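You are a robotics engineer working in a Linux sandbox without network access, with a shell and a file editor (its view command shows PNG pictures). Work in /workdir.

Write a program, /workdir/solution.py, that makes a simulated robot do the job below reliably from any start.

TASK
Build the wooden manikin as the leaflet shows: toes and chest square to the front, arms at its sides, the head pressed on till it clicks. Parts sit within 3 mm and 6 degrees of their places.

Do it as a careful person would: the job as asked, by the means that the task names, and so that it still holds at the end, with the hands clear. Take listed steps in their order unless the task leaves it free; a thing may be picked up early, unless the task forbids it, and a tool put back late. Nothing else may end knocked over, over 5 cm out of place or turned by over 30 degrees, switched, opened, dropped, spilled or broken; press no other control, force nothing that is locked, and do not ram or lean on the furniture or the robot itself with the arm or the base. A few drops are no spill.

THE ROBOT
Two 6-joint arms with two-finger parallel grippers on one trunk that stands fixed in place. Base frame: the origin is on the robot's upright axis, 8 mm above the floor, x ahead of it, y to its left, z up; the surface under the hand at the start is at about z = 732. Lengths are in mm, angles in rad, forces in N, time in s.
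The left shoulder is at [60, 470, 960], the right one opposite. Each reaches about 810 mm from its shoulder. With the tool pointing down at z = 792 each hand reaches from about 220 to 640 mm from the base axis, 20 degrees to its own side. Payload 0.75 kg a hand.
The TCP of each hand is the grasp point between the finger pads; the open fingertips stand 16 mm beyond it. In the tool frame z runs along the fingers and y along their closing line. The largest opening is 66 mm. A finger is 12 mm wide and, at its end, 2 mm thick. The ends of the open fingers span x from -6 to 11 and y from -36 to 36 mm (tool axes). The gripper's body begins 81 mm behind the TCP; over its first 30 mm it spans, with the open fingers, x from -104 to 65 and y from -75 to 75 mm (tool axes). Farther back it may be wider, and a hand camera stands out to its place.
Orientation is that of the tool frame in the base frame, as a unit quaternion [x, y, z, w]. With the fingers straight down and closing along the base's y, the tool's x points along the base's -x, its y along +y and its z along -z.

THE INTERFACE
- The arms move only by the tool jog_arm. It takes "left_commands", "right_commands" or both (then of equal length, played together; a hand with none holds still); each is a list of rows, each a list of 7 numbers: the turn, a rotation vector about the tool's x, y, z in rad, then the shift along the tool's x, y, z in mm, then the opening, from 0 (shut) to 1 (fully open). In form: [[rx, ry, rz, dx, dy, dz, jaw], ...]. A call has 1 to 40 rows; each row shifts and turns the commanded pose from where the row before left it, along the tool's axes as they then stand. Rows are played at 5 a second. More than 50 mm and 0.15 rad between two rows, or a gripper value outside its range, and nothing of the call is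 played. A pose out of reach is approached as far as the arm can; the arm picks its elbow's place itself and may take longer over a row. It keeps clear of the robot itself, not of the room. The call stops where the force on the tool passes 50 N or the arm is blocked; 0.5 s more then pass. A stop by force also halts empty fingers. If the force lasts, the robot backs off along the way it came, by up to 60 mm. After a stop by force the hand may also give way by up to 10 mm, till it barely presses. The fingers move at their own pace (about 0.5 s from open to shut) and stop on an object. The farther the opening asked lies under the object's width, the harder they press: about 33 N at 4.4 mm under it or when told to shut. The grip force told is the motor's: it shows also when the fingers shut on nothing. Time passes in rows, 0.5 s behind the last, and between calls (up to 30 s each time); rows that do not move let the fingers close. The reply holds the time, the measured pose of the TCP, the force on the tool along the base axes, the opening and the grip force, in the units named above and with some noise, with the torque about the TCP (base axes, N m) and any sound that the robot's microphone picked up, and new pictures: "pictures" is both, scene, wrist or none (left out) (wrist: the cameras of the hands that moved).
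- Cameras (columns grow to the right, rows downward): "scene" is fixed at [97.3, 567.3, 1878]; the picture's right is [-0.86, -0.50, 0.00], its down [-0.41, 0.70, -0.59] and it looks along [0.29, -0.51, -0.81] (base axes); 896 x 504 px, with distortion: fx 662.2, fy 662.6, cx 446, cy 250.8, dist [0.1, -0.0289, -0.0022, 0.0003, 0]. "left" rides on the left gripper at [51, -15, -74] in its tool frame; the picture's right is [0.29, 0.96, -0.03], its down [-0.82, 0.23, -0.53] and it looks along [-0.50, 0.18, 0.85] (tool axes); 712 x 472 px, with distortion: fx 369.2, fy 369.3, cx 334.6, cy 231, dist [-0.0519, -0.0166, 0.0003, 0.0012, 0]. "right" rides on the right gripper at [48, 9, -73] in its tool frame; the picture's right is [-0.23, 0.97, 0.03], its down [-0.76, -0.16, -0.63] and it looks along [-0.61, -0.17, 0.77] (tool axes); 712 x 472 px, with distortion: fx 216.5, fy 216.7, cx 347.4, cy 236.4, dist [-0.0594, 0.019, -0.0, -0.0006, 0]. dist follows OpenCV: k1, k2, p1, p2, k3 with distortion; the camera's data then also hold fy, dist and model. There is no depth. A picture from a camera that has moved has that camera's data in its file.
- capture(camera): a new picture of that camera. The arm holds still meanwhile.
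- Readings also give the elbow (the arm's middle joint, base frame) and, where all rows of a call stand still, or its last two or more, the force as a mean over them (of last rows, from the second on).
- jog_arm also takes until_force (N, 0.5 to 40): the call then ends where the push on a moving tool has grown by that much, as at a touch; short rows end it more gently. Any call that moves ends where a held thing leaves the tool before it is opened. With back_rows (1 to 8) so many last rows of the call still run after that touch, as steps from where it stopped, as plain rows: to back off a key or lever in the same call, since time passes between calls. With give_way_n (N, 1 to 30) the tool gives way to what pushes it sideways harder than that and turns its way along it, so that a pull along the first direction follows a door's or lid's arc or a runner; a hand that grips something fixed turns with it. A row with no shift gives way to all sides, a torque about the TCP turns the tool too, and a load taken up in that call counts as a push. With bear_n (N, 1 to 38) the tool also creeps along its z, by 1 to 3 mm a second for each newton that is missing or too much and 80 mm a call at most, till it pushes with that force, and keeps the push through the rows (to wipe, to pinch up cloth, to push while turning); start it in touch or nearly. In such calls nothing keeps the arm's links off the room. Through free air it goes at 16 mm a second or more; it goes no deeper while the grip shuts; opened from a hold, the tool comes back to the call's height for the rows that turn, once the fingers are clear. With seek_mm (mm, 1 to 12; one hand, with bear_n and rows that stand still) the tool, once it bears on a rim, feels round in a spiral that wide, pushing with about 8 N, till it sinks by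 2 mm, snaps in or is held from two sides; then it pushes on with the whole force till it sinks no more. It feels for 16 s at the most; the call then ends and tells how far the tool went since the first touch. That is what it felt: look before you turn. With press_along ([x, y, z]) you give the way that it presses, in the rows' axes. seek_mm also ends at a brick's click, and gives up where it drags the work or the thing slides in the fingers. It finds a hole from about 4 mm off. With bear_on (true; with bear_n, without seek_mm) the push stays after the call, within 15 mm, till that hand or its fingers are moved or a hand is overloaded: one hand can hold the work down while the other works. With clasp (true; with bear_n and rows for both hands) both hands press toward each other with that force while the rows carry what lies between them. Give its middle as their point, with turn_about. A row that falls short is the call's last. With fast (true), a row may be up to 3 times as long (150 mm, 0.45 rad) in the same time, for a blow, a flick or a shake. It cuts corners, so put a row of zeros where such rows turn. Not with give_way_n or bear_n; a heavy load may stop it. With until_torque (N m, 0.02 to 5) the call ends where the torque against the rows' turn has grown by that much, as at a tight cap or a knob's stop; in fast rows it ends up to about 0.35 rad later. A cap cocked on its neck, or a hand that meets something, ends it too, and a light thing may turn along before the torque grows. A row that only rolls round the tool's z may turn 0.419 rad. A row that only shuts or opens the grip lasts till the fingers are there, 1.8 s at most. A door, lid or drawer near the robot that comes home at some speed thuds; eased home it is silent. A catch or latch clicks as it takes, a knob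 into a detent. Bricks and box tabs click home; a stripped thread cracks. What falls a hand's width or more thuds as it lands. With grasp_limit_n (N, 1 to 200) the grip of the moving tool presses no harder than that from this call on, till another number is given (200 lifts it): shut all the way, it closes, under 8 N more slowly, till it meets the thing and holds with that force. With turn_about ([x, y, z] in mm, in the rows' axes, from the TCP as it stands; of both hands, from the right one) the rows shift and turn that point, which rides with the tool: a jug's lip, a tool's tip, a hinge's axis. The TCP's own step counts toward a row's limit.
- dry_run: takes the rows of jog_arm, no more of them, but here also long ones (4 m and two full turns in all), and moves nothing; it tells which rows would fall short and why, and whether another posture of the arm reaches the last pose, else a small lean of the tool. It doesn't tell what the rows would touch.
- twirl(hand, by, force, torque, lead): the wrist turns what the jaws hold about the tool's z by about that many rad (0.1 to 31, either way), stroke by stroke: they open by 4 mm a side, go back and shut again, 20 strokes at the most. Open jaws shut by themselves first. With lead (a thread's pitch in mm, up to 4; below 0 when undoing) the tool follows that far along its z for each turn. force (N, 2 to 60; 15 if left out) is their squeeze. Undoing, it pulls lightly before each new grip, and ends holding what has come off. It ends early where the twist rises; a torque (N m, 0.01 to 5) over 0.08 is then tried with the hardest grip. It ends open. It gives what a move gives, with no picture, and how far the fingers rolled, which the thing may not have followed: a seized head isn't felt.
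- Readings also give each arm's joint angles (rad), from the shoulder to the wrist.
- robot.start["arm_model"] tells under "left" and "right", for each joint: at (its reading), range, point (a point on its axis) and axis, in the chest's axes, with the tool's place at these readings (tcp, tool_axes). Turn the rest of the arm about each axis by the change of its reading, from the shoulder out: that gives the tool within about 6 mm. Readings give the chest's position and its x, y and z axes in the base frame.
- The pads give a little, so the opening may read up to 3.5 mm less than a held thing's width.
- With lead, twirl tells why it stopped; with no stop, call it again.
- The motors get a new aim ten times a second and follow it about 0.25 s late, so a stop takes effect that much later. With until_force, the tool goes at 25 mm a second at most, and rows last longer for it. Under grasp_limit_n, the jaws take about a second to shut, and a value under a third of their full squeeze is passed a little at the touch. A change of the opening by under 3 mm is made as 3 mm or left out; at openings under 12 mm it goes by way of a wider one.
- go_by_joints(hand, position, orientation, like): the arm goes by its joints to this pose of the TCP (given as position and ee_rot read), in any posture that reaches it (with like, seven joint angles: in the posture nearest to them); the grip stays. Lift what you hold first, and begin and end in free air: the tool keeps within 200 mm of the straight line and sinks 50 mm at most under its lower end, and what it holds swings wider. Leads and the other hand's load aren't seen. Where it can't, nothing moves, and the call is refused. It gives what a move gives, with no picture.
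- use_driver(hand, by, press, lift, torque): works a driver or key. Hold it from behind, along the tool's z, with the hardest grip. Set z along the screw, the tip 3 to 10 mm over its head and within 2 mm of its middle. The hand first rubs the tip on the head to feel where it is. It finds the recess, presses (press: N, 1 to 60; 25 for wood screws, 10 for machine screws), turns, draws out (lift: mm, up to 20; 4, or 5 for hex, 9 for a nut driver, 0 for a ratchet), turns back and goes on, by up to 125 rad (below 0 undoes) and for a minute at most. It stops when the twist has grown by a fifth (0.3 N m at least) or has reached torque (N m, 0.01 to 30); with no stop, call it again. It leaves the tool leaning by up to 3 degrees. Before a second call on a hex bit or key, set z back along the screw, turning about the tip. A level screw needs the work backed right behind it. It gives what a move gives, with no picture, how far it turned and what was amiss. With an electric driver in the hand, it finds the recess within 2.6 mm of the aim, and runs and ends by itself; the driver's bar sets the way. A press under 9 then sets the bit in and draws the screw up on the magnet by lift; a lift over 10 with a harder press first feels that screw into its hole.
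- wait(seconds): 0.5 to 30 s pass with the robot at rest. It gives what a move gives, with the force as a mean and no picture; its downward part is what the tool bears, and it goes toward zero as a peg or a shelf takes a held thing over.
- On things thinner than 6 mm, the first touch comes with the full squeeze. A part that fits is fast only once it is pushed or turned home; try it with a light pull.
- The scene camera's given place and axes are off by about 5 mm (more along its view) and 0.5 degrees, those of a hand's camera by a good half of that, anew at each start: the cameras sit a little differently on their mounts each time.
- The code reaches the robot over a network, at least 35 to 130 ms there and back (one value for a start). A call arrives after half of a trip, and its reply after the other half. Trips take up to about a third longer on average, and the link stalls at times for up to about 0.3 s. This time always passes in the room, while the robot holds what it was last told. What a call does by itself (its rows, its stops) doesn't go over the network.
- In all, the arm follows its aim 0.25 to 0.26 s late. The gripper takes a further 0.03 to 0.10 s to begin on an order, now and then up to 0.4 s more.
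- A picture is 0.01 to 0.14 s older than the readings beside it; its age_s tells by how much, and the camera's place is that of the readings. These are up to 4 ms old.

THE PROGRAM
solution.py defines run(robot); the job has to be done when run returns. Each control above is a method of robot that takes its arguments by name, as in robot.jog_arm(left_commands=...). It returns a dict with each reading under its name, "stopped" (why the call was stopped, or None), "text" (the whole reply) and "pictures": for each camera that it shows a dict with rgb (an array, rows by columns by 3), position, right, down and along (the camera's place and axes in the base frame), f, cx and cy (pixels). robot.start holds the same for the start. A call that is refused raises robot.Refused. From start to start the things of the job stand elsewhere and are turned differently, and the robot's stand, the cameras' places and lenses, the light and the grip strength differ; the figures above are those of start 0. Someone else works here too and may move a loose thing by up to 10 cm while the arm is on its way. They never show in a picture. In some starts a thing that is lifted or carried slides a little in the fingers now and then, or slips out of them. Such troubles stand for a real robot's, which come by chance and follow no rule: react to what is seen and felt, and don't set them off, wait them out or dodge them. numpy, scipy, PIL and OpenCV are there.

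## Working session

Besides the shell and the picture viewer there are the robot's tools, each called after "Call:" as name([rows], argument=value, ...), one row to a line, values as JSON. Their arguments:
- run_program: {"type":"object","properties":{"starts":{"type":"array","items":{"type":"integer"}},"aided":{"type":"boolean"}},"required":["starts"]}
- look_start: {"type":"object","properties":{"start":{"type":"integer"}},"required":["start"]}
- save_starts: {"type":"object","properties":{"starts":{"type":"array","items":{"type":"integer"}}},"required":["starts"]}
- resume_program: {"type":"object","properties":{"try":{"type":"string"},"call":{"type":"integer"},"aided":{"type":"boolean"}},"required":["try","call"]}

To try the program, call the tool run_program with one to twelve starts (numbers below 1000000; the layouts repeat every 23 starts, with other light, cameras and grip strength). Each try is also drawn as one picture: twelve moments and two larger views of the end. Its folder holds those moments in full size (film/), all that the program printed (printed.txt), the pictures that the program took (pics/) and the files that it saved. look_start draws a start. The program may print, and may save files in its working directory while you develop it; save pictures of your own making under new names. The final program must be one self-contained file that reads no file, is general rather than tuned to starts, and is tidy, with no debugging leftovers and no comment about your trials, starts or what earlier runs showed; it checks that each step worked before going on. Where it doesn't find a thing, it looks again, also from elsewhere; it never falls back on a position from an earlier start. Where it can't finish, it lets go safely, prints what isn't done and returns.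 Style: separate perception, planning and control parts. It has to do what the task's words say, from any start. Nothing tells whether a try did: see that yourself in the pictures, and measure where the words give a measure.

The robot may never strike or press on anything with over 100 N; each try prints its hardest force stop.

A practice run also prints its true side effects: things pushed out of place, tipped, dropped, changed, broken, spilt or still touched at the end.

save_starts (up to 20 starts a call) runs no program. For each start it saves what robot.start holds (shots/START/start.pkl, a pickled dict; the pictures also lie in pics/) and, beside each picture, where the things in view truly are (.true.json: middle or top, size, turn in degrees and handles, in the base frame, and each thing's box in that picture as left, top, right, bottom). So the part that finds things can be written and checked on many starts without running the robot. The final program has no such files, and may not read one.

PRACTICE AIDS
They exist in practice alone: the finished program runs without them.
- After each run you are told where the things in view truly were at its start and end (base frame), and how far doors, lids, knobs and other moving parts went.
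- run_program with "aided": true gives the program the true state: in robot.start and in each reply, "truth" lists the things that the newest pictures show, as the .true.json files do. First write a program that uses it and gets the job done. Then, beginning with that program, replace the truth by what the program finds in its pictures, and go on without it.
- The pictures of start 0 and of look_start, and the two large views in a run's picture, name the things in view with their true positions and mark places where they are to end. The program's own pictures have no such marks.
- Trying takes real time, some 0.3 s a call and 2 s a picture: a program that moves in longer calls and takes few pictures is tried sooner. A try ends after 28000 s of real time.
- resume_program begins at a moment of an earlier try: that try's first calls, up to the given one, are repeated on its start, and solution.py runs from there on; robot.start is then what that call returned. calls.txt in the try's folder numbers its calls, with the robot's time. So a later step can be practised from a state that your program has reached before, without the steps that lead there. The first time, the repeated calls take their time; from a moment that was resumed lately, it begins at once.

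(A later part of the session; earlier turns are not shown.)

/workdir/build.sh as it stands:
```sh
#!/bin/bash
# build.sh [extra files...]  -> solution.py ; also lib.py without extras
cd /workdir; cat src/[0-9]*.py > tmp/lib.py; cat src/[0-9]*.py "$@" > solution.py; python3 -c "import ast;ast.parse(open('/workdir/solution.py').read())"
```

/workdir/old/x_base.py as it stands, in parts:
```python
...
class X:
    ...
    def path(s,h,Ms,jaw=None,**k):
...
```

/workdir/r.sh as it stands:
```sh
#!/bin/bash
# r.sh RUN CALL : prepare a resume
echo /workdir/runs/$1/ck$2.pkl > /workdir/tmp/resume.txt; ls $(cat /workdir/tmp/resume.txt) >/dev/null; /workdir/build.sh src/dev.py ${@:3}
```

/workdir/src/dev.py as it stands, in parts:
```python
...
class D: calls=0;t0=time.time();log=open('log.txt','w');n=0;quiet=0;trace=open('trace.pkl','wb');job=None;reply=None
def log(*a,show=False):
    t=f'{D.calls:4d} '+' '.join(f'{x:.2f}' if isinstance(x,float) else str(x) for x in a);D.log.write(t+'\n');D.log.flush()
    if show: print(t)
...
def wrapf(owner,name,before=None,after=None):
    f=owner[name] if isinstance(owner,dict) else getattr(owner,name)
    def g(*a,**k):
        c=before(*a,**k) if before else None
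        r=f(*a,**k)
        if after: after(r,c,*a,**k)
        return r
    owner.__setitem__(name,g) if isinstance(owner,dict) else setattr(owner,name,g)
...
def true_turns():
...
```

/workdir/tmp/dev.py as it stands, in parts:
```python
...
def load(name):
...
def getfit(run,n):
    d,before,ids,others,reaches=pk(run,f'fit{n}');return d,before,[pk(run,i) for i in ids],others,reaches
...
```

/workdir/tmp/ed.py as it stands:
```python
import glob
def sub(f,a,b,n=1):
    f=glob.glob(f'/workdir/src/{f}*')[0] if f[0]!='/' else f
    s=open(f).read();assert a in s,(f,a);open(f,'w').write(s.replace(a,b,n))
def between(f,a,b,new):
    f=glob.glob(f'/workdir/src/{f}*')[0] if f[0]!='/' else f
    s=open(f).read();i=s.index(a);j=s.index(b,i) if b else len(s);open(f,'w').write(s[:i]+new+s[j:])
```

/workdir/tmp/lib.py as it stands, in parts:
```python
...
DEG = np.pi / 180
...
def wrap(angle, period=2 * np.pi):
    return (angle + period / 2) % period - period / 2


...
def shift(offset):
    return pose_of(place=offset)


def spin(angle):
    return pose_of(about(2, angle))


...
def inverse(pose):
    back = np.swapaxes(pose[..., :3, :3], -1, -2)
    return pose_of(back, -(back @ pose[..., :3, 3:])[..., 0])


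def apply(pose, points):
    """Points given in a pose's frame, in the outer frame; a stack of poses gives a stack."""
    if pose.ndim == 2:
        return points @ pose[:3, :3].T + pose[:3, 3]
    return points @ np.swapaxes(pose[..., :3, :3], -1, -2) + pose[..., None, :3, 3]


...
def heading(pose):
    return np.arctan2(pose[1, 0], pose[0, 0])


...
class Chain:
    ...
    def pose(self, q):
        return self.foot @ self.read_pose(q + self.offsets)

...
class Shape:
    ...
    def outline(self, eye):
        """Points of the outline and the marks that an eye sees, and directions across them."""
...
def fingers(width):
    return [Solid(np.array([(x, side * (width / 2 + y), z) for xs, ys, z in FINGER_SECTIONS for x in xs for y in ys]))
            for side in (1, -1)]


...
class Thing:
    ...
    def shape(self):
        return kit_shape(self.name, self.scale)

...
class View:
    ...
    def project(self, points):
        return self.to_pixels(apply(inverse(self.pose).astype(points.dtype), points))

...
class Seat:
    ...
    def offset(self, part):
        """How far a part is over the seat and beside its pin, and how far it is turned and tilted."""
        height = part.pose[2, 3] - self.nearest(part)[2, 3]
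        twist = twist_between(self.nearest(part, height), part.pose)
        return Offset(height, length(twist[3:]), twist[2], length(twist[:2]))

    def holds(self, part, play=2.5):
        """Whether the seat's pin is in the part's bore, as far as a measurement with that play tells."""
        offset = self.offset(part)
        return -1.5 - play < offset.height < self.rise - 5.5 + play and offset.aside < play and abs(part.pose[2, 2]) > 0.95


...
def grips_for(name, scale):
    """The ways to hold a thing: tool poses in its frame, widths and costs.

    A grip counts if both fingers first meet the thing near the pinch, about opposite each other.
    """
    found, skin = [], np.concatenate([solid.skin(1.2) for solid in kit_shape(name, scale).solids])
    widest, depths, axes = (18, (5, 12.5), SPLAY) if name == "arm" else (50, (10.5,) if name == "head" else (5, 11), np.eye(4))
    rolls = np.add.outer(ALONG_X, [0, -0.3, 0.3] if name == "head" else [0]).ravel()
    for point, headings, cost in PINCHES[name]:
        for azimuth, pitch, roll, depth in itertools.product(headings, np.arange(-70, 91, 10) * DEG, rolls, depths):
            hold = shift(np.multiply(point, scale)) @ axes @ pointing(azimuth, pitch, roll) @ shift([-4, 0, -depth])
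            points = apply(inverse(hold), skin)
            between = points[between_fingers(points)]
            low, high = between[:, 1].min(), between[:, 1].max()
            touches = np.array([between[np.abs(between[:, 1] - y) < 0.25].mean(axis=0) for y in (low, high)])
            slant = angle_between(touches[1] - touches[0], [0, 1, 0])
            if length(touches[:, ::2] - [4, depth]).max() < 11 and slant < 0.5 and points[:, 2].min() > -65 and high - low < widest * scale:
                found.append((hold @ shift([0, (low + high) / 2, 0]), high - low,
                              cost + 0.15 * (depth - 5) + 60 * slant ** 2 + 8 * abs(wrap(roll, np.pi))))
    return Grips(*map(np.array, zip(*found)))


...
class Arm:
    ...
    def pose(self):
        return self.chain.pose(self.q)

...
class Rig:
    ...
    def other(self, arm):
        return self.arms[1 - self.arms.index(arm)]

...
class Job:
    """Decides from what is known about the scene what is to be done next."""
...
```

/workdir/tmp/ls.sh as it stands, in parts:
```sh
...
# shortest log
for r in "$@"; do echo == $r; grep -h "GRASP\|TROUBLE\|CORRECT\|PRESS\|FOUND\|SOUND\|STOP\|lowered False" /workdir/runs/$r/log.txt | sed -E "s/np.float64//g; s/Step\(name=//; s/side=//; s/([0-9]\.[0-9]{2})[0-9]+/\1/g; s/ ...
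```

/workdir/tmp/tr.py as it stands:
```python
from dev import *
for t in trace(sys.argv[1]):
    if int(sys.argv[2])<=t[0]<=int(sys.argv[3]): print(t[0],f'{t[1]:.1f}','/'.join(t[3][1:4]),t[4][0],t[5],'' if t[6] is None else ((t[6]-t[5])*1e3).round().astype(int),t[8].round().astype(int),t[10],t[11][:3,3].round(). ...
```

```bash
cd /workdir && awk '$1>=1250' runs/048_start230/log.txt | grep -v "  fit [0-9]\| push " | cut -c1-190 | sed 's/np.float64//g' | head -120
```

```text
1267 PLACED head 0 h-0.8 a0.5 turn-0.0 tilt1.7 2916s 
1267 CHECKPOINT 2197.60 2916s cpu 178s
1309   fit_from 21 shin 0.69 603
1309   fit_from 21 shin 0.69 614
1309   fit_from 21 chest 0.56 687
1309   fit_from 21 arm 0.64 924
1309   fit_from 21 arm 0.56 965
1309 CORRECT chest 0 h-0.4 a0.5 turn-6.4 tilt0.4 
1309 GRASP chest right cost 1.4 w28.8 at [427. -65. 953.] dir [ 0.18  0.47 -0.87] -> Step(name='chest', side=0)
1323  closed 27.40 err [-0.78 -0.77  0.08]
1333  measured h-0.3 a1.4 turn-10.1 tilt2.7 rise 61.62
1338  aimed h-0.3 a0.4 turn0.6 tilt0.5
1338  lowered True h-0.3 a0.4 turn0.6 tilt0.5 [-2.9 -3.   0.5]
1350 INSPECTED False arm+ 6.8, arm- -6.7, chest 4.2, shin+ 0.2, shin- -3.4 
1350 CHECKPOINT 2373.60 3147s cpu 192s
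1391   fit_from 21 shin 0.64 634
1391   fit_from 21 shin 0.66 536
1391   fit_from 21 chest 0.50 550
1391   fit_from 21 arm 0.58 790
1391   fit_from 21 arm 0.61 678
1391 CORRECT chest 0 h-0.9 a0.5 turn4.4 tilt0.6 
1391 GRASP chest right cost 1.5 w28.8 at [427. -65. 953.] dir [ 0.09  0.49 -0.87] -> Step(name='chest', side=0)
1405  closed 27.40 err [-0.87 -0.5  -0.47]
1415  measured h-1.3 a0.5 turn4.6 tilt1.3 rise 61.62
1419  aimed h-1.3 a0.3 turn0.2 tilt0.7
1419  lowered True h-1.3 a0.3 turn0.2 tilt0.7 [-3.9 -1.8  0.3]
1431 INSPECTED False arm+ 15.5, arm- 10.6, chest -1.2, shin+ 0.3, shin- -3.2 
1431 CHECKPOINT 2537.80 3370s cpu 204s
1472   fit_from 21 shin 0.65 579
1472   fit_from 21 shin 0.66 571
1472   fit_from 21 chest 0.53 645
1472   fit_from 21 arm 0.66 845
1472   fit_from 21 arm 0.58 978
1472 CORRECT arm 1 h0.3 a0.8 turn9.7 tilt4.1 
1472 TWIST right -9.73 cost 3.8 dir [-0.22  0.   -0.97] [ 0. -1. -0.]
1491  reached [-0.95  0.25  1.02]
1498 CORRECT arm -1 h0.6 a0.7 turn6.1 tilt4.3 
1501 TWIST left -6.06 cost 7.6 dir [-0.45 -0.11 -0.88] [ 0.   -0.99  0.12]
1520  reached [ 0.38 -0.33  0.6 ]
1527 INSPECTED False arm+ -0.4, arm- 0.1, chest -0.1, shin+ 0.5, shin- -2.9 
1527 CHECKPOINT 2718.60 3558s cpu 218s
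1568   fit_from 21 shin 0.65 712
1568   fit_from 21 shin 0.62 518
1568   fit_from 21 chest 0.53 651
1568   fit_from 21 arm 0.59 867
1568   fit_from 21 arm 0.61 987
1568 CORRECT chest 0 h-0.4 a0.3 turn-9.8 tilt0.3 
1568 GRASP chest right cost 1.1 w28.8 at [427. -65. 953.] dir [ 0.2   0.45 -0.87] -> Step(name='chest', side=0)
1582  closed 27.40 err [-2.35 -0.18  0.55]
1592  measured h-0.4 a1.4 turn-10.0 tilt2.2 rise 61.62
1597  aimed h-0.6 a0.5 turn0.4 tilt0.6
1597  lowered True h-0.6 a0.5 turn0.4 tilt0.6 [-4.7 -4.3 -2.7]
1609 INSPECTED False arm+ -4.8, arm- 1.4, chest 0.4, shin+ -0.1, shin- -4.1 
1609 CHECKPOINT 2883.60 3711s cpu 230s
1650   fit_from 21 shin 0.65 625
1650   fit_from 21 shin 0.69 647
1650   fit_from 21 chest 0.47 718
1650   fit_from 21 arm 0.63 749
1650   fit_from 21 arm 0.62 893
1650 CORRECT arm 1 h0.5 a0.7 turn5.8 tilt3.9 
1650 TWIST right -5.80 cost 3.7 dir [-0.23  0.   -0.97] [ 0. -1. -0.]
1667  reached [-0.11 -0.24  0.07]
1671 CORRECT arm -1 h0.9 a1.0 turn11.2 tilt4.3 
1674 TWIST left -11.22 cost 7.2 dir [-0.45 -0.11 -0.88] [-0.   -0.99  0.12]
1693  reached [ 0.61 -0.52  1.26]
1703 INSPECTED False arm+ -1.2, arm- 0.9, chest 0.7, shin+ 0.7, shin- -3.8 
1703 CHECKPOINT 3065.80 3906s cpu 243s
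1744   fit_from 21 shin 0.61 626
1744   fit_from 21 shin 0.63 563
1744   fit_from 21 chest 0.56 625
1744   fit_from 21 arm 0.64 943
1744   fit_from 21 arm 0.61 950
1744 CORRECT arm -1 h0.6 a0.7 turn4.1 tilt4.1 
1744 TWIST left -4.08 cost 8.3 dir [-0.45 -0.11 -0.88] [-0.   -0.99  0.12]
1763  reached [ 0.23 -0.36  1.48]
1767 INSPECTED False arm+ -3.5, arm- 1.0, chest -1.8, shin+ -0.5, shin- -3.9 
1767 CHECKPOINT 3202.40 4024s cpu 255s
1808   fit_from 21 shin 0.66 619
1808   fit_from 21 shin 0.66 606
1808   fit_from 21 chest 0.51 573
1808   fit_from 21 arm 0.57 872
1808   fit_from 21 arm 0.54 989
1808 CORRECT chest 0 h-0.4 a1.5 turn-9.1 tilt0.3 
1808 GRASP chest right cost 1.3 w28.8 at [428. -65. 953.] dir [ 0.2   0.45 -0.87] -> Step(name='chest', side=0)
1822  closed 27.40 err [-1.13 -1.13  0.43]
1832   fit_from 41 chest 0.50 157
1832   fit_from 121 chest 0.51 156
1832  measured h-0.1 a1.6 turn-9.0 tilt2.9 rise 61.62
1836  aimed h0.1 a0.7 turn-0.2 tilt0.7
1836  lowered True h0.1 a0.7 turn-0.2 tilt0.7 [-4.2 -3.4 -0.4]
1848 INSPECTED False arm+ -11.2, arm- 0.6, chest -0.5, shin+ 0.0, shin- -3.7 
1848 CHECKPOINT 3372.60 4225s cpu 272s
1889   fit_from 21 shin 0.58 647
1889   fit_from 21 shin 0.60 492
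1889   fit_from 21 chest 0.52 654
1889   fit_from 21 arm 0.59 877
1889   fit_from 21 arm 0.59 1033
1889 CORRECT arm -1 h0.7 a0.7 turn10.3 tilt4.3 
1889 TWIST left -10.29 cost 7.6 dir [-0.45 -0.11 -0.88] [ 0.   -0.99  0.12]
1907  reached [-0.    0.06 -0.9 ]
1917 INSPECTED False arm+ -1.8, arm- 1.0, chest -0.2, shin+ 0.0, shin- -3.7 
1917 CHECKPOINT 3520.20 4356s cpu 284s
1959   fit_from 21 shin 0.63 675
1959   fit_from 21 shin 0.66 691
1959   fit_from 21 chest 0.52 582
1959   fit_from 21 arm 0.64 861
1959   fit_from 21 arm 0.61 1115
1959 CORRECT chest 0 h-0.3 a0.6 turn-4.8 tilt0.1 
1959 GRASP chest right cost 1.2 w28.8 at [428. -65. 953.] dir [ 0.16  0.47 -0.87] -> Step(name='chest', side=0)
1977  closed 27.40 err [-1.14  0.83  1.08]
1987  measured h0.5 a2.2 turn-4.4 tilt1.0 rise 61.62
1991  aimed h0.2 a0.0 turn0.3 tilt0.3
1991  lowered True h0.2 a0.0 turn0.3 tilt0.3 [-4.7 -3.3  0.3]
2003 INSPECTED False arm+ -10.4, arm- 1.8, chest 0.5, shin+ 0.3, shin- -3.2 
2003 CHECKPOINT 3698.10 4528s cpu 299s
2044   fit_from 21 shin 0.69 603
2044   fit_from 21 shin 0.62 645
2044   fit_from 21 chest 0.53 605
2044   fit_from 21 arm 0.62 852
2044   fit_from 21 arm 0.60 891
```

```bash
cd /workdir/tmp && python3 tr.py 048_start230 1744 1770 | cut -c1-200; grep "  fit [0-9]" ../runs/048_start230/log.txt | awk '$1>=1744 && $1<=1810' | cut -c1-330; cat sf.py
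```

```text
1744 3156.7 follow/travel/tour r [ 0.25 -0.47  1.97  0.    1.47 -0.  ] [ -1 -20 -16   0   8   0] [ 0  0 -3] 65.5 [ 310 -418 1084]
1745 3174.3 follow/travel/go l [-1.31  0.9   0.87  1.17  1.55 -0.6 ] [ -2 -12  -6   6  -2  -2] [-2 10  0] 65.9 [380 -32 968]
1746 3175.5 look_at/reach/twist_arm l [-1.31  0.9   0.87  1.17  1.55 -0.6 ] [ -2 -12  -6   6  -2  -2] [-2  9  0] 65.9 [380 -32 968]
1748 3176.7 set_jaw/reach/twist_arm l [-1.31  0.9   0.86  1.17  1.55 -0.6 ] [ -1 -14  -1   6  -3  -3] [-2 10  0] 25.5 [380 -32 968]
1749 3180.9 follow/travel/go l [-0.78  0.63  0.9  -0.4   1.27  1.15] [ 1 -4  1 -3 -7 -3] [ 1 -1  1] 25.5 [ 435   -7 1014]
1750 3181.9 reach/twist_arm/correct l [-0.78  0.63  0.9  -0.4   1.27  1.15] [ 1 -6  2 -2 -6 -4] [ 1 -1  2] 25.5 [ 435   -7 1014]
1752 3183.8 follow/slide/reach l [-0.79  0.64  0.92 -0.38  1.22  1.13] [-5 -6  1 -2 -9 -3] [0 0 0] 25.5 [436 -13 999]
1753 3185.8 follow/slide/reach l [-0.81  0.67  0.91 -0.38  1.19  1.12] [-1 -6 -9 -9 -8  1] [-6  6 -2] 25.5 [435 -24 988]
1754 3186.8 reach/twist_arm/correct l [-0.81  0.67  0.91 -0.38  1.19  1.12] [-1 -6 -9 -9 -8  1] [-5  6 -1] 25.5 [435 -24 988]
1756 3188.9 follow/slide/reach l [-0.81  0.7   0.9  -0.39  1.17  1.13] [ -2  -7 -13  -4  -5  -1] [-6  6 -1] 25.5 [435 -30 976]
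1757 3189.6 follow/settle/reach l [-0.81  0.7   0.9  -0.39  1.17  1.13] [ -2  -7 -11  -8  -7   0] [-5  6 -1] 25.5 [435 -31 975]
1758 3190.4 follow/settle/reach l [-0.81  0.7   0.9  -0.4   1.17  1.13] [ -2  -5 -12  -2  -2  -3] [-3  3  2] 25.5 [435 -32 976]
1759 3191.3 follow/settle/reach l [-0.81  0.71  0.9  -0.4   1.16  1.12] [ -2  -6 -11  -2   1  -5] [-6  6 -3] 25.5 [436 -32 975]
1760 3192.1 follow/settle/reach l [-0.81  0.71  0.89 -0.39  1.17  1.13] [ -1 -10  -9  -4   4   5] [ 1 -1  1] 25.5 [435 -33 973]
1761 3192.9 follow/settle/reach l [-0.81  0.71  0.89 -0.38  1.18  1.13] [ -2  -9 -17   3   3  -9] [-5  7 -2] 25.5 [434 -30 972]
1762 3193.7 follow/settle/reach l [-0.81  0.71  0.88 -0.38  1.19  1.11] [ -2  -8 -10  -1  -5   0] [-6  7 -2] 25.5 [435 -30 976]
1763 3194.4 follow/settle/reach l [-0.81  0.71  0.87 -0.38  1.19  1.11] [-2 -7 -8 -1 -4  0] [-5  5  0] 25.5 [436 -30 976]
1764 3196.2 set_jaw/twist_arm/correct l [-0.81  0.71  0.87 -0.38  1.19  1.11] [-2 -7 -8 -1 -4  0] [-4  5  0] 14.4 [436 -30 976]
1765 3197.3 roll/twist_arm/correct l [-0.81  0.71  0.87 -0.37  1.19  1.19] [-1 -8 -6 -4 -2  5] [-1  2  1] 14.4 [436 -31 976]
1766 3198.5 set_jaw/twist_arm/correct l [-0.81  0.71  0.87 -0.38  1.19  1.19] [-1 -8 -7 -4 -1  4] [0 1 1] 25.5 [436 -31 976]
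1767 3202.4 follow/slide/twist_arm l [-0.79  0.62  0.91 -0.38  1.25  1.2 ] [  3 -50  -7  -4   7   3] [ 5 -6  1] 25.5 [ 434   -8 1012]
1768 3206.8 follow/travel/go l [-0.25 -0.46  1.96  0.    1.48 -0.  ] [  4 -27   7   0   0  -3] [ 4 -1  2] 25.5 [ 314  404 1083]
1769 3207.6 rest/inspect/advance l [-0.25 -0.46  1.96  0.    1.48 -0.  ]  [3 0 1] 25.5 [ 314  404 1083]
1770 3208.8 set_jaw/rest/inspect l [-0.25 -0.46  1.96  0.    1.48 -0.  ] [  2 -16  -2  -4  -4   4] [2 0 1] 65.5 [ 314  404 1083]
1744   fit 199 locate_figure llllllrrrrrr plinth s0.77 n1822 r[-0.3  0.4  0.4] d[-0.1  0.2 -0.1] shin s0.61 n864 r[-0.6 -0.1  0.4] d[-0.2  0.1 -0.3] shin s0.66 n737 r[ 0.1  0.3 -0.6] d[-0.2 -0.  -0.1] thigh s0.51 n551 r[1.3 0.8 0. ] d[-0.1  0.8 -0.4] thigh s0.62 n424 r[-0.8  0.   2.1] d[ 0.2 -0.3  0.6] hip s0.57 n700 r[ 0.3  0.4
1744   fit 200 locate_figure llllllrrrrrr plinth s0.78 n1824 r[-0.  0.  0.] d[-0.3 -0.1 -0. ] shin s0.63 n864 r[-0.  -0.1  0.2] d[-0.3  0.   0.1] shin s0.67 n753 r[-0.3  0.  -0.6] d[-0.3 -0.5  0.1] thigh s0.51 n556 r[-0.   0.1 -3. ] d[-0.4 -0.1  0.1] thigh s0.62 n444 r[-0.2 -0.   1.8] d[-0.3 -0.2 -0.5] hip s0.58 n701 r[0.1 0.1 0
1751   fit 201 reach ll arm s0.62 n378 r[-0.1 -0.4  1.1] d[0.2 0.9 0.1]
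1755   fit 202 reach lll arm s0.60 n574 r[ 0.   0.  -0.1] d[ 0.1  0.  -0.1]
1808   fit 203 locate_figure llllllrrrrrr plinth s0.80 n2233 r[ 0.1 -0.  -0.1] d[-0.1  0.1 -0.1] shin s0.65 n1080 r[ 0.5  0.2 -0. ] d[-0.1  0.3  0.1] shin s0.64 n1030 r[ 0.1 -0.2  0.3] d[-0.   0.3  0.1] thigh s0.59 n572 r[-1.3 -1.4 -1.5] d[ 0.8 -0.8  1.4] thigh s0.60 n533 r[1.1 0.4 0.8] d[-0.3  0.6 -0. ] hip s0.56 n714 r[-1.  -1
1808   fit 204 locate_figure llllllrrrrrr plinth s0.79 n2230 r[-0.  0. -0.] d[0.4 0.  0.1] shin s0.66 n1077 r[-0.  -0.2 -0.1] d[ 0.5  0.4 -0.1] shin s0.67 n1030 r[-0.2 -0.2 -0. ] d[0.5 0.5 0.1] thigh s0.59 n582 r[-0.1 -0.1 -0.1] d[ 0.5 -0.   0. ] thigh s0.60 n536 r[ 0.  -0.1 -0.1] d[ 0.5  0.  -0.1] hip s0.57 n717 r[-0.3 -0.2  0.
from dev import *
# sf.py run n1 n2 ... [h=half] [k=zoom] [raw=1]
o=dict(a.split('=') for a in sys.argv if '=' in a);h=float(o.get('h',45));k=float(o.get('k',3.4));rows=[]
for n in [a for a in sys.argv[2:] if '=' not in a]:
    d,b,V,others,_=getfit(sys.argv[1],n);T=list(d)
    rows.append([cv2.resize(v.rgb[...,::-1],(400,265),interpolation=cv2.INTER_AREA) if 'raw' in o else label(overlay(v,T,c=T[0].middle+UP*float(o.get('z',0)),half=(h,h),k=k),f'{n} {v.side} {length(v.eye-T[0].middle):.0f}') for v in V])
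grid(rows)
```

```bash
cd /workdir/tmp && cat dev.py | head -60; cat > fg.py <<'E'
from dev import *
import re
run=sys.argv[1]
L=open(f'../runs/{run}/log.txt').read().splitlines()
prev=None
for i,l in enumerate(L):
    m=re.match(r'\s*(\d+)\s+fit (\d+) locate_figure',l)
    if 'TWIST' in l or 'CORRECT chest' in l: print('      ',l[:70])
    if m:
        if prev==m[1]:
            d,b,ids,others,_=pickle.load(open(f'../runs/{run}/fit{m[2]}.pkl','rb'));T=list(d);F=inverse(shift(T[0].pose[:3,3])@spin(heading(T[0].pose)))
            print(m[1],*[f"{t.name} {(F@t.pose)[:2,3].round(1)} {wrap(heading(F@t.pose),np.pi)/DEG:.1f}|" for t in T if t.name in('hip','chest','arm')],*[f"head {(F@t.pose)[:2,3].round(1)}" for t in T if t.name=='head'])
        prev=m[1]
E
python3 fg.py 048_start230
```

```text
import os;os.environ["OPENBLAS_NUM_THREADS"]="1"
import sys,pickle,time,glob,os; sys.path.insert(0,'/workdir/tmp')
from lib import *
import lib
from plot import plot,mont
np.set_printoptions(precision=2,suppress=True,linewidth=170)
def load(name):
    def conv(o):
        if isinstance(o,list): return [conv(a) for a in o]
        if isinstance(o,dict):
            if '__c' in o:
                v=object.__new__(getattr(lib,o['__c']));v.__dict__.update({k:conv(a) for k,a in o.items()})
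                if o['__c']=='Chain' and 'foot' not in o: v.foot=np.eye(4)
                if o['__c']=='View': v.other_hand=[(P,fingers(round(w))+PALM,1.5) for P,w in o.get('oh',[])]
                return v
            return {k:conv(v) for k,v in o.items()}
        return o
    return conv(pickle.load(open(name,'rb')))
def ortho(view,origin,ex,ey,xr,yr,k=4,grid=10,gain=None):
    """picture of the plane through origin spanned by ex (right), ey (up)"""
    X,Y=np.meshgrid(np.arange(xr[0],xr[1],1/k),np.arange(yr[1],yr[0],-1/k))
    px=view.project(origin+X[...,None]*ex+Y[...,None]*ey).astype(np.float32)
    im=cv2.remap(view.rgb[...,::-1].copy(),px[...,0],px[...,1],cv2.INTER_CUBIC)
    if gain: im=(255*(im/255.)**gain).astype(np.uint8)
    if grid:
        o=im.copy()
        for x in np.arange(np.ceil(xr[0]/grid),xr[1]/grid)*grid:
            cv2.line(o,(int((x-xr[0])*k),0),(int((x-xr[0])*k),9999),(255,255,0) if x else (0,0,255))
            if x%(2*grid)==0: cv2.putText(im,f'{x:g}',(int((x-xr[0])*k)+1,10),0,.33,(255,0,0))
        for y in np.arange(np.ceil(yr[0]/grid),yr[1]/grid)*grid:
            cv2.line(o,(0,int((yr[1]-y)*k)),(9999,int((yr[1]-y)*k)),(255,255,0) if y else (0,0,255))
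            if y%(2*grid)==0: cv2.putText(im,f'{y:g}',(1,int((yr[1]-y)*k)-1),0,.33,(255,0,0))
        im=cv2.addWeighted(im,.75,o,.25,0)
    return im
def facing(v,c,half=(35,35),k=4,grid=10,up=UP,gain=None):
    a=unit(c-v.eye);ex=unit(np.cross(a,up));return ortho(v,c,ex,np.cross(ex,a),(-half[0],half[0]),(-half[1],half[1]),k,grid,gain)
def label(im,t): cv2.putText(im,str(t),(2,im.shape[0]-4),0,.4,(0,0,255));return im

def overlay(v,ths,c=None,half=(35,35),k=5,up=UP,gain=None,hide=True):
    c=ths[0].middle if c is None else c
    a=unit(c-v.eye);ex=unit(np.cross(a,up));ey=np.cross(ex,a)
    im=ortho(v,c,ex,ey,(-half[0],half[0]),(-half[1],half[1]),k,0,gain)
    for t in ths:
        p,o=t.shape.outline(apply(inverse(t.pose),v.eye));p=apply(t.pose,p)
        h=hidden(v.eye,p+.7*unit(v.eye-p),v.hands+[(u.pose,u.shape.solids,0) for u in ths if u is not t]) if hide else np.zeros(len(p),bool)
        r=p-v.eye;p=v.eye+r*((c-v.eye)@a/(r@a))[:,None]-c
        for x,y,hh in zip((p@ex+half[0])*k,(half[1]-p@ey)*k,h):
            if not hh and 0<=y<im.shape[0]-1 and 0<=x<im.shape[1]-1: im[int(y):int(y)+2,int(x):int(x)+2]=(255,0,0)
    return im
SURVEYS={0:'020_start0',2:'022_start2',13:'022_start13',14:'022_start14',15:'022_start15',16:'022_start16',20:'022_start20',133:'021_start133',137:'021_start137'}
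def survey(s): return load(f'/workdir/runs/{SURVEYS[s]}/survey.pkl')
def true_things(s,b):
    from truth import things
    TT=things(s%23);T=[t for t in TT if 'board' in t['name']][0];B=b.pose@inverse(shift(np.array(T['centre'])-UP*T['size'][2]/2)@spin(T['yaw']*DEG))
    return [(t['name'].replace('manikin ','').split()[0],apply(B,np.array(t['centre'])),t['yaw'],t['tilt']) for t in TT if 'centre' in t and 'yaw' in t]
def boxc(t): c=t.shape.corners;return apply(t.pose,(c.min(0)+c.max(0))/2)
cv2.setNumThreads(1)

def _vs(s,d):
    s.__dict__.update(d)
374
1309 hip [ 0.2 -0.4] -0.4| chest [-0.3 -0.5] -6.4| arm [29.3 -4.2] 6.8| arm [-29.7   2.2] -6.7| head [ 0.1 -0.8]
       1309 CORRECT chest 0 h-0.4 a0.5 turn-6.4 tilt0.4 
1391 hip [0. 0.] 1.9| chest [ 0.3 -0.4] 4.4| arm [29.5  1.5] 15.5| arm [-29.3  -2.8] 10.6| head [-0.1 -0.4]
       1391 CORRECT chest 0 h-0.9 a0.5 turn4.4 tilt0.6 
1472 hip [-0.3  0.1] 0.7| chest [-0.6 -0.3] -0.1| arm [28.8 -0.6] 9.7| arm [-30.5  -0.4] 6.1| head [-0.9 -0.3]
       1472 TWIST right -9.73 cost 3.8 dir [-0.22  0.   -0.97] [ 0. -1. -0.]
       1501 TWIST left -6.06 cost 7.6 dir [-0.45 -0.11 -0.88] [ 0.   -0.99  0
1568 hip [-0.2 -0.2] -0.8| chest [ 0.7 -0. ] -9.8| arm [29.6 -5.1] -4.8| arm [-28.6   5.3] 1.4| head [ 0.1 -0.1]
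       1568 CORRECT chest 0 h-0.4 a0.3 turn-9.8 tilt0.3 
1650 hip [-0.3 -0.6] 0.1| chest [-0.2 -0.4] 0.7| arm [29.4  0.1] 5.8| arm [-29.7  -1.3] 11.2| head [-0.2 -0.4]
       1650 TWIST right -5.80 cost 3.7 dir [-0.23  0.   -0.97] [ 0. -1. -0.]
       1674 TWIST left -11.22 cost 7.2 dir [-0.45 -0.11 -0.88] [-0.   -0.99  
1744 hip [-0.2 -0.3] -1.6| chest [0.1 0. ] -1.8| arm [29.7 -1.4] -3.5| arm [-29.6   0.9] 4.1| head [-0.  -0.2]
       1744 TWIST left -4.08 cost 8.3 dir [-0.45 -0.11 -0.88] [-0.   -0.99  0
1808 hip [0.  0.2] -2.4| chest [0.7 0.3] -9.1| arm [29.7 -4.2] -11.2| arm [-28.8   5.2] 0.6| head [-0.1 -0.1]
       1808 CORRECT chest 0 h-0.4 a1.5 turn-9.1 tilt0.3 
1889 hip [-0.2  0.4] -0.5| chest [-0.1  0.8] -0.2| arm [29.5  0.1] -1.8| arm [-29.9   0.8] 10.3| head [-0.1  0.3]
       1889 TWIST left -10.29 cost 7.6 dir [-0.45 -0.11 -0.88] [ 0.   -0.99  
1959 hip [0.2 0.6] 0.1| chest [0.1 0.1] -4.8| arm [29.5 -2.5] -10.5| arm [-29.3   2.5] 1.8| head [0.2 0.2]
       1959 CORRECT chest 0 h-0.3 a0.6 turn-4.8 tilt0.1 
2044 hip [ 0.3 -0.1] -0.3| chest [0.4 0.1] 0.3| arm [29.9  0.1] -6.7| arm [-29.3  -0.4] 6.9| head [ 0.1 -0.4]
       2044 TWIST right 6.63 cost 3.4 dir [-0.23  0.   -0.98] [ 0. -1. -0.]
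       2070 TWIST left -6.98 cost 7.7 dir [-0.45 -0.11 -0.88] [ 0.   -1.    0
2137 hip [0.1 0.2] -1.7| chest [0.5 0.5] -5.1| arm [29.9 -2.2] -9.5| arm [-28.9   2.9] 6.3| head [0.2 0.1]
       2137 CORRECT chest 0 h-0.3 a0.8 turn-5.0 tilt0.2 
```

```bash
cd /workdir/tmp && sed -n 60,100p dev.py; python3 - <<'E'
from dev import *
d,b,V,others,_=getfit('048_start230',202)
ims=[]
for v in V[1:]:
    im=v.rgb[...,::-1].copy()
    for t in [o for o in others if o.name in('arm','chest','head')]:
        p,o=t.shape.outline(apply(inverse(t.pose),v.eye));px=v.project(apply(t.pose,p))
        for x,y in px:
            if 0<=x<711 and 0<=y<471: im[int(y),int(x)]=(255,0,0)
    for s in fingers(round(v.width) if hasattr(v,'width') else 25):
        px=v.project(apply(v.tool,s.corners))
        h=cv2.convexHull(px.astype(np.float32)).astype(np.int32);cv2.polylines(im,[h],True,(0,255,0),1)
    ims.append(im)
cv2.imwrite('m1.png',np.hstack(ims))
E
```

```text
    s.__dict__.update(d)
    if 'png' in d: s.rgb=cv2.imdecode(d['png'],1);s.other_hand=[(p,[Solid(c) for c in so],m) for p,so,m in d['oh']]
View.__setstate__=_vs
def pk(run,name): return pickle.load(open(f'/workdir/runs/{run}/{name}'+('' if name.endswith('.pkl') else '.pkl'),'rb'))
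def getfit(run,n):
    d,before,ids,others,reaches=pk(run,f'fit{n}');return d,before,[pk(run,i) for i in ids],others,reaches
def grid(rows,name='/workdir/tmp/m1.png'):
    rows=[np.hstack(r) for r in rows];w=max(r.shape[1] for r in rows);cv2.imwrite(name,np.vstack([np.pad(r,((0,0),(0,w-r.shape[1]),(0,0))) for r in rows]))
def trace(run):
    f=open(f'/workdir/runs/{run}/trace.pkl','rb');T=[]
    try:
        while 1: T.append(pickle.load(f))
    except EOFError: return T

def _scs(s,d):
    s.__dict__.update(d)
    if 'fixed' in d and 'leaflet' not in d:
        m=over_board(s.board,s.fixed,3);s.leaflet=s.fixed[~m];s.fittings=apply(inverse(s.board.pose),s.fixed[m])
Scene.__setstate__=_scs
```

View /workdir/tmp/m1.png

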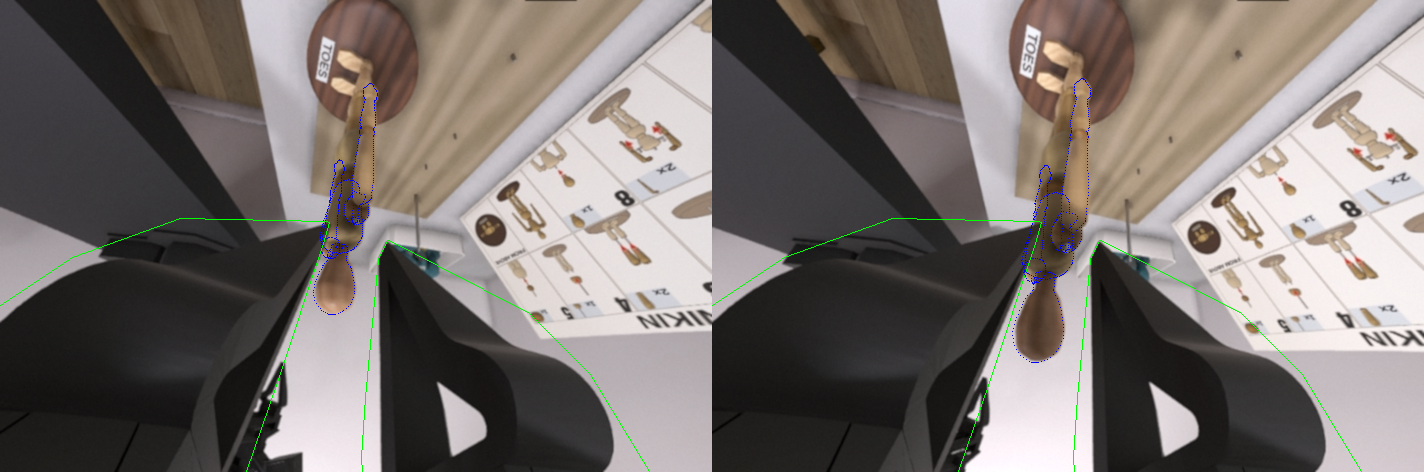

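```bash
cd /workdir && awk '$1>=900 && $1<=1130' runs/048_start230/log.txt | grep -v " push " | sed 's/np.float64//g; s/  */ /g' | cut -c1-170 | grep -v "locate_on_seat [lr]* plinth" | head -70
```

```text
 904 closed 11.50 err [ 0.19 -0.04 0.82]
 904 CHECKPOINT 1601.10 1650s cpu 151s
 906 fit 98 has_slipped r arm s0.83 n98 r[-1.4 0.2 -0. ] d[-0.3 -0. 0.5]
 918 fit 99 locate_held rll arm s0.66 n385 r[-0.7 -0.6 0.5] d[-0.4 0.2 -0.3]
 918 fit 101 locate_on_seat rll arm s0.65 n379 r[ 0. -0.1 -0.6] d[-0.1 0. -0.1] chest s0.61 n317 r[-2.1 -0.5 0.5] d[ 0.1 -0.8 -0. ]
 918 measured h26.5 a1.7 turn-0.0 tilt1.1 rise 16.95
 923 aimed h18.7 a0.6 turn-0.0 tilt0.3
 928 lowered True h3.0 a1.3 turn0.2 tilt0.5 [0.8 0.2 1.1]
 930 fit 102 has_slipped r arm s0.55 n101 r[ 0.3 -0.7 0.4] d[ 0.2 -0.1 0.5]
 931 lowered True h-0.1 a0.6 turn0.1 tilt0.2 [ 1.2 -0.3 2.4]
 943 fit 104 locate_on_seat rll arm s0.67 n506 r[ 0.7 -0.1 4.9] d[-1.3 -0.9 0.3] chest s0.53 n275 r[ 0.4 0.3 -1.2] d[-0.8 -1.5 0.6]
 943 PLACED arm 1 h0.3 a1.1 turn5.4 tilt4.5 1724s 
 943 CHECKPOINT 1664.80 1724s cpu 152s
 946 GRASP arm right cost 6.0 w15.1 at [ 557. -271. 866.] dir [-0.03 -0.17 -0.98] -> Step(name='arm', side=-1)
 953 fit 105 reach rr arm s0.65 n316 r[ 0.1 -0.3 0.2] d[ 0.1 -0.5 0.6]
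 957 fit 106 reach rrr arm s0.65 n449 r[ 0.1 -0.2 -0.7] d[ 0.2 -0. 0.2]
 959 closed 11.80 err [ 0.33 -0.19 -1.84]
 968 fit 107 has_slipped r arm s0.63 n65 r[0.6 3.4 0.2] d[-0. -0.4 0.1]
 980 fit 108 locate_held rll arm s0.58 n324 r[ 0.6 -4.5 3.2] d[0.6 0.7 0.8]
 980 fit 110 locate_on_seat rll arm s0.59 n314 r[-0.2 0. -0. ] d[0.1 0.2 0.6] chest s0.62 n225 r[ 1.3 -0.2 -1.7] d[ 0.5 2.1 -0.3]
 980 measured h31.2 a0.7 turn2.9 tilt4.7 rise 16.95
 982 aimed h19.8 a0.4 turn-0.0 tilt0.3
 988 lowered False h7.0 a0.8 turn0.2 tilt0.3 [7.4 7.5 1.9]
 998 fit 111 locate_held rll arm s0.54 n283 r[-0.4 0.2 -1.4] d[0.1 0.7 0.4]
 998 fit_from 41 arm 0.55 283
 998 fit 113 locate_on_seat rll arm s0.56 n282 r[ 0.5 0.1 -3.3] d[-0.8 -0.1 0.9] chest s0.60 n134 r[-0.3 0.1 -0.8] d[ 0.5 0.2 -0. ]
 998 measured h9.0 a1.6 turn-4.1 tilt0.2 rise 16.95
 999 lowered True h1.8 a1.7 turn-0.1 tilt0.7 [-7.4 -5.1 -1.8]
1001 fit 114 has_slipped r arm s0.00 n0 r[0. 0. 0.] d[0. 0. 0.]
1011 fit 115 locate_held rll arm s0.65 n260 r[ 0.4 0.1 -5.5] d[-0.1 1. -0.3]
1011 fit 117 locate_on_seat rll arm s0.64 n258 r[ 0.1 0.1 -0.7] d[-1.4 -1.2 -0.1] chest s0.66 n155 r[ 0.2 0.5 -1.5] d[-0.4 -0.7 -0.1]
1011 measured h1.2 a3.7 turn-6.6 tilt0.7 rise 16.95
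1022 fit 118 locate_held rll arm s0.62 n249 r[-0.8 0.1 -2. ] d[ 0.1 0.5 -0.1]
1022 fit 120 locate_on_seat rll arm s0.61 n252 r[ 0. -0.1 -0.2] d[-0.1 -0.1 -0.3] chest s0.63 n215 r[ 0.9 -1. -0.9] d[ 0.6 1. -0.4]
1022 measured h24.6 a2.3 turn-8.8 tilt1.1 rise 16.95
1023 aimed h19.5 a0.2 turn-0.1 tilt0.0
1026 lowered False h16.8 a0.8 turn-0.1 tilt0.6 [8.7 7.9 3.6]
1036 fit 121 locate_held rll arm s0.57 n270 r[ 0.7 -0.5 4. ] d[ 0.9 -0.8 -0.2]
1036 fit 123 locate_on_seat rll arm s0.57 n269 r[ 0. -0.1 1.1] d[ 0.2 -0.1 -0.5] chest s0.64 n146 r[ 0.1 -0.6 -0.5] d[-0.1 0.5 -0.1]
1036 measured h15.9 a2.8 turn4.9 tilt1.5 rise 16.95
1047 fit 124 locate_held rll arm s0.65 n312 r[ 2. -0.1 0.4] d[ 0.1 -1.2 -0.3]
1047 fit 126 locate_on_seat rll arm s0.65 n316 r[-0.7 0.1 0.5] d[0. 0.2 0.1] chest s0.65 n199 r[-0.2 0.3 0.2] d[-0.3 -0.5 -0.4]
1047 measured h26.3 a3.5 turn5.3 tilt2.6 rise 16.95
1051 aimed h20.1 a0.5 turn0.2 tilt0.2
1058 lowered True h3.5 a1.2 turn0.2 tilt0.3 [9.8 9.8 2.3]
1060 fit 127 has_slipped r arm s0.00 n0 r[0. 0. 0.] d[0. 0. 0.]
1070 fit 128 locate_held rll arm s0.54 n329 r[-0.6 0.3 -1.3] d[-0.2 0.3 0.1]
1070 fit_from 41 arm 0.54 320
1070 fit_from 121 arm 0.54 313
1070 fit 130 locate_on_seat rll arm s0.55 n318 r[ 0.1 -0. 0.4] d[-0.5 0.1 -0.1] chest s0.65 n111 r[ 0.3 0.8 -0.2] d[0.7 1.5 0.4]
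1070 measured h3.4 a4.0 turn-7.0 tilt0.9 rise 16.95
1071 TROUBLE the arm does not go onto its pin fetch deliver put thread
1075 fit 131 has_slipped r arm s0.73 n86 r[-1.1 -0.7 0. ] d[-0. -0.2 -0. ]
1086 fit 132 locate_held rll arm s0.60 n359 r[-0.9 -1.2 0.2] d[ 1.2 -0. 0.1]
1086 GRASP arm left cost 4.3 w11.0 at [ 397. 63. 1111.] dir [ 0.56 -0.18 -0.81] -> Step(name='arm', side=-1)
1093 fit 133 reach ll arm s0.62 n315 r[-0.3 -2.2 1.7] d[0.6 0.4 0. ]
1097 fit 134 reach lll arm s0.64 n459 r[-0.3 -0.2 -0. ] d[ 0.2 -0.3 0.1]
1105 closed 9.20 err [-1.35 0.54 -0.23]
1105 CHECKPOINT 1925.30 2431s cpu 166s
1107 fit 135 has_slipped l arm s0.62 n77 r[-1.3 0.5 -0.8] d[-0.9 -1. 0.2]
1119 fit 136 locate_held lrr arm s0.62 n280 r[-0.4 -1.7 14.4] d[ 1.5 -0.7 0.8]
1119 fit 138 locate_on_seat lrr arm s0.61 n276 r[ 0.1 -0.5 0.9] d[ 0.1 -0.3 -0.5] chest s0.52 n312 r[-0.8 1.1 0.6] d[-0.6 -1. 0.8]
1119 measured h29.8 a0.8 turn15.6 tilt2.5 rise 16.95
1120 aimed h29.4 a0.3 turn0.4 tilt0.2
1130 fit 139 locate_held lrr arm s0.63 n296 r[-0.2 1. 0.2] d[ 0.2 -0.1 0.4]
1130 fit 141 locate_on_seat lrr arm s0.63 n296 r[ 0.1 -0.1 -0.5] d[-0.1 0.1 -0.1] chest s0.55 n356 r[-0.8 -0.6 -0.1] d[ 0.4 -0.5 0.3]
1130 measured h29.7 a0.5 turn0.2 tilt0.8 rise 16.95
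```

```bash
cd /workdir && for r in runs/03[3-9]* runs/04*; do [ -f $r/log.txt ] && grep -H "GRASP \(hip\|chest\)" $r/log.txt | sed -E 's/np.float64//g; s/runs.//; s/.log.txt//; s/ at \[[^]]*\]//; s/ +/ /g; s/Step\(name=//' | cut -c1-100; done | awk '{k=$1$4$5$8; if(k!=p) print; p=k}' | head -70; awk '$1>=480 && $1<=560' runs/048_start230/log.txt | sed 's/np.float64//g; s/  */ /g' | cut -c1-150 | grep -v "locate_on_seat [lr]* plinth"
```

```text
036_start8:1124 GRASP chest left cost 1.1 w28.3 dir [ 0.18 -0.47 -0.86] -> 'chest', side=0)
037_start14: 669 GRASP hip right cost 3.9 w30.2 dir [-0.69 0.34 -0.64] -> 'hip', side=0)
037_start14: 783 GRASP chest right cost 0.8 w28.4 dir [-0.09 -0.01 -1. ] -> 'chest', side=0)
037_start2: 541 GRASP hip right cost 4.8 w29.7 dir [-0.17 0.62 -0.77] -> 'hip', side=0)
037_start2: 686 GRASP chest right cost 2.5 w39.8 dir [ 0.21 0.28 -0.94] -> 'chest', side=0)
039_start209: 617 GRASP hip right cost 5.1 w29.6 dir [-0.17 0.62 -0.77] -> 'hip', side=0)
039_start209: 735 GRASP chest right cost 2.5 w39.8 dir [ 0.2 0.28 -0.94] -> 'chest', side=0)
041_start220: 756 GRASP hip right cost 4.0 w28.6 dir [ 0.63 -0.08 -0.77] -> 'hip', side=0)
041_start220: 921 GRASP chest right cost 0.1 w26.9 dir [ 0.3 0.16 -0.94] -> 'chest', side=0)
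041_start222: 856 GRASP hip right cost 7.6 w28.1 dir [-0.2 0.74 -0.64] -> 'hip', side=0)
041_start222:1001 GRASP chest left cost 6.1 w54.8 dir [ 0.93 0.16 -0.35] -> 'chest', side=0)
041_start222:1077 GRASP chest left cost 11.8 w32.8 dir [-0.01 -0.18 -0.98] -> 'chest', side=0)
046_start233: 490 GRASP hip right cost 9.1 w44.9 dir [ 0.55 -0.34 -0.76] -> 'hip', side=0)
046_start233: 607 GRASP chest right cost 0.6 w28.3 dir [ 0.17 0.05 -0.98] -> 'chest', side=0)
046_start246: 625 GRASP hip right cost 6.5 w29.9 dir [ 0.16 0.62 -0.76] -> 'hip', side=0)
046_start246: 740 GRASP chest left cost 9.2 w35.4 dir [ 0.12 -0.07 -0.99] -> 'chest', side=0)
047_start236: 771 GRASP hip left cost 5.8 w49.4 dir [-0.31 -0.56 -0.77] -> 'hip', side=0)
047_start236: 890 GRASP chest right cost 4.0 w30.0 dir [ 0.53 0.37 -0.76] -> 'chest', side=0)
047_start248: 641 GRASP hip right cost 6.8 w29.8 dir [ 0.36 0.53 -0.77] -> 'hip', side=0)
047_start248: 757 GRASP chest right cost 1.3 w28.0 dir [ 0.24 0.24 -0.94] -> 'chest', side=0)
048_start230: 495 GRASP hip left cost 8.8 w45.9 dir [ 0.55 -0.34 -0.76] -> 'hip', side=0)
048_start230: 604 GRASP hip right cost 18.6 w3.5 dir [ 0.35 0.32 -0.88] -> 'hip', side=0)
048_start230: 732 GRASP chest left cost 9.4 w36.4 dir [ 0.64 0.03 -0.77] -> 'chest', side=0)
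048_start230: 771 GRASP chest right cost 6.8 w37.0 dir [ 0.59 0.64 -0.49] -> 'chest', side=0)
048_start230:1309 GRASP chest right cost 1.4 w28.8 dir [ 0.18 0.47 -0.87] -> 'chest', side=0)
048_start230:1391 GRASP chest right cost 1.5 w28.8 dir [ 0.09 0.49 -0.87] -> 'chest', side=0)
048_start230:1568 GRASP chest right cost 1.1 w28.8 dir [ 0.2 0.45 -0.87] -> 'chest', side=0)
048_start230:1808 GRASP chest right cost 1.3 w28.8 dir [ 0.2 0.45 -0.87] -> 'chest', side=0)
048_start230:1959 GRASP chest right cost 1.2 w28.8 dir [ 0.16 0.47 -0.87] -> 'chest', side=0)
048_start230:2137 GRASP chest right cost 1.3 w28.8 dir [ 0.16 0.47 -0.87] -> 'chest', side=0)
048_start231: 493 GRASP hip right cost 6.6 w46.6 dir [ 0.17 0.62 -0.77] -> 'hip', side=0)
048_start231: 604 GRASP chest left cost 10.0 w36.0 dir [-0.22 0.6 -0.77] -> 'chest', side=0)
 480 lowered True h0.7 a0.7 turn-0.0 tilt0.0 [ 0.5 -0.5 3.5]
 492 fit 45 locate_on_seat rll thigh s0.63 n285 r[-0.4 -0.2 1. ] d[-0. -0.7 -0. ] plinth s0.69 n729 r[-0.3 -0.1 0.1] d[ 0.1 -0. 0.1]
 492 PLACED thigh 1 h0.5 a0.4 turn-0.0 tilt0.4 834s 
 492 CHECKPOINT 893.20 834s cpu 94s
 495 GRASP hip left cost 8.8 w45.9 at [542. -0. 761.] dir [ 0.55 -0.34 -0.76] -> Step(name='hip', side=0)
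 502 fit 46 reach ll hip s0.72 n346 r[-0.3 0.2 -0.3] d[ 0.4 -0. -0.1]
 506 fit 47 reach lll hip s0.72 n487 r[-0.1 -0. 0.1] d[ 0.1 -0. 0. ]
 510 closed 45.10 err [-0.37 -0.65 0.36]
 513 fit 48 has_slipped l hip s0.76 n106 r[-0.9 0.6 3.3] d[ 0.4 -0.4 0.6]
 525 fit 49 locate_held lrr hip s0.64 n432 r[-0.7 0.5 4.7] d[ 0.1 -1.2 0.8]
 525 fit 51 locate_on_seat lrr hip s0.63 n434 r[-0.1 -0. -0.5] d[ 0. 0. -0.4] plinth s0.78 n534 r[ 0. 0.1 -0. ] d[-0.1 -0.1 0.2]
 525 measured h27.7 a0.6 turn4.1 tilt1.0 rise 16.14
 528 aimed h19.2 a0.6 turn0.0 tilt0.7
 532 lowered False h14.7 a0.9 turn0.3 tilt0.4 [0.7 0.5 2.5]
 542 fit 52 locate_held lrr hip s0.66 n356 r[1. 3.9 0.6] d[-0.5 0. 0.1]
 542 fit 54 locate_on_seat lrr hip s0.64 n360 r[0.2 0.1 0.2] d[0.1 0.1 0. ] plinth s0.74 n517 r[-0. 0.1 -0. ] d[-0.2 -0.1 -0.1]
 542 measured h14.8 a1.0 turn1.1 tilt4.1 rise 16.14
 543 SOUND heard: thud
 543 STOP stopped in row 5 (left hand): the held thing left the tool; the commanded pose is now the measured one
 543 TROUBLE the left arm stopped in row 5 (left hand): the held thing left the tool; the commanded pose is now the measured one fetch deliver put thr
```

```bash
cd /workdir && python3 - <<'E'
import sys;sys.path.insert(0,'tmp')
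from ed import *
sub('42',"""cost + 0.15 * (depth - 5) + 60 * slant ** 2 + 8 * abs(wrap(roll, np.pi))))""","""cost + 0.15 * (depth - 5) + 60 * slant ** 2 + 8 * abs(wrap(roll, np.pi)) + 0.4 * max((high - low) / scale - 34, 0)))""")
sub('42',"""    A grip counts if both fingers first meet the thing near the pinch, about opposite each other.
""","""    A grip counts if both fingers first meet the thing near the pinch, about opposite each other.
    Oval parts tend to twist out of a grip across their wide side.
""")
sub('42',"""        return -1.5 - play < offset.height < self.rise - 5.5 + play and offset.aside < play and abs(part.pose[2, 2]) > 0.95
""","""        depth = self.rise - offset.height
        return 5.5 - play < depth < self.rise + 1.5 + play and offset.aside < max(play, min(0.4 * depth, 4.5)) and abs(part.pose[2, 2]) > 0.95
""")
E
cat > src/x9.py <<'E'

D.tw=False
def _on(*a,**k): D.tw=True
def _off(*a,**k): log('   T end',true_turns(),show=True);D.tw=False
wrapf(G,'twist_arm',_on,_off)
for _n in ('slide','settle','set_jaw','roll','travel'):
    wrapf(Arm,_n,after=lambda r,c,a,*x,_n=_n,**k:D.tw and log('   T',a.side[0],_n,a.width,true_turns(),show=True))
_adv=Job.advance
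D.adv=0
def adv(j):
    D.adv+=1
    return D.adv<=1 and _adv(j)
Job.advance=adv
E
./r.sh 048_start230 1431 src/x9.py
```

```text
(no output)
```

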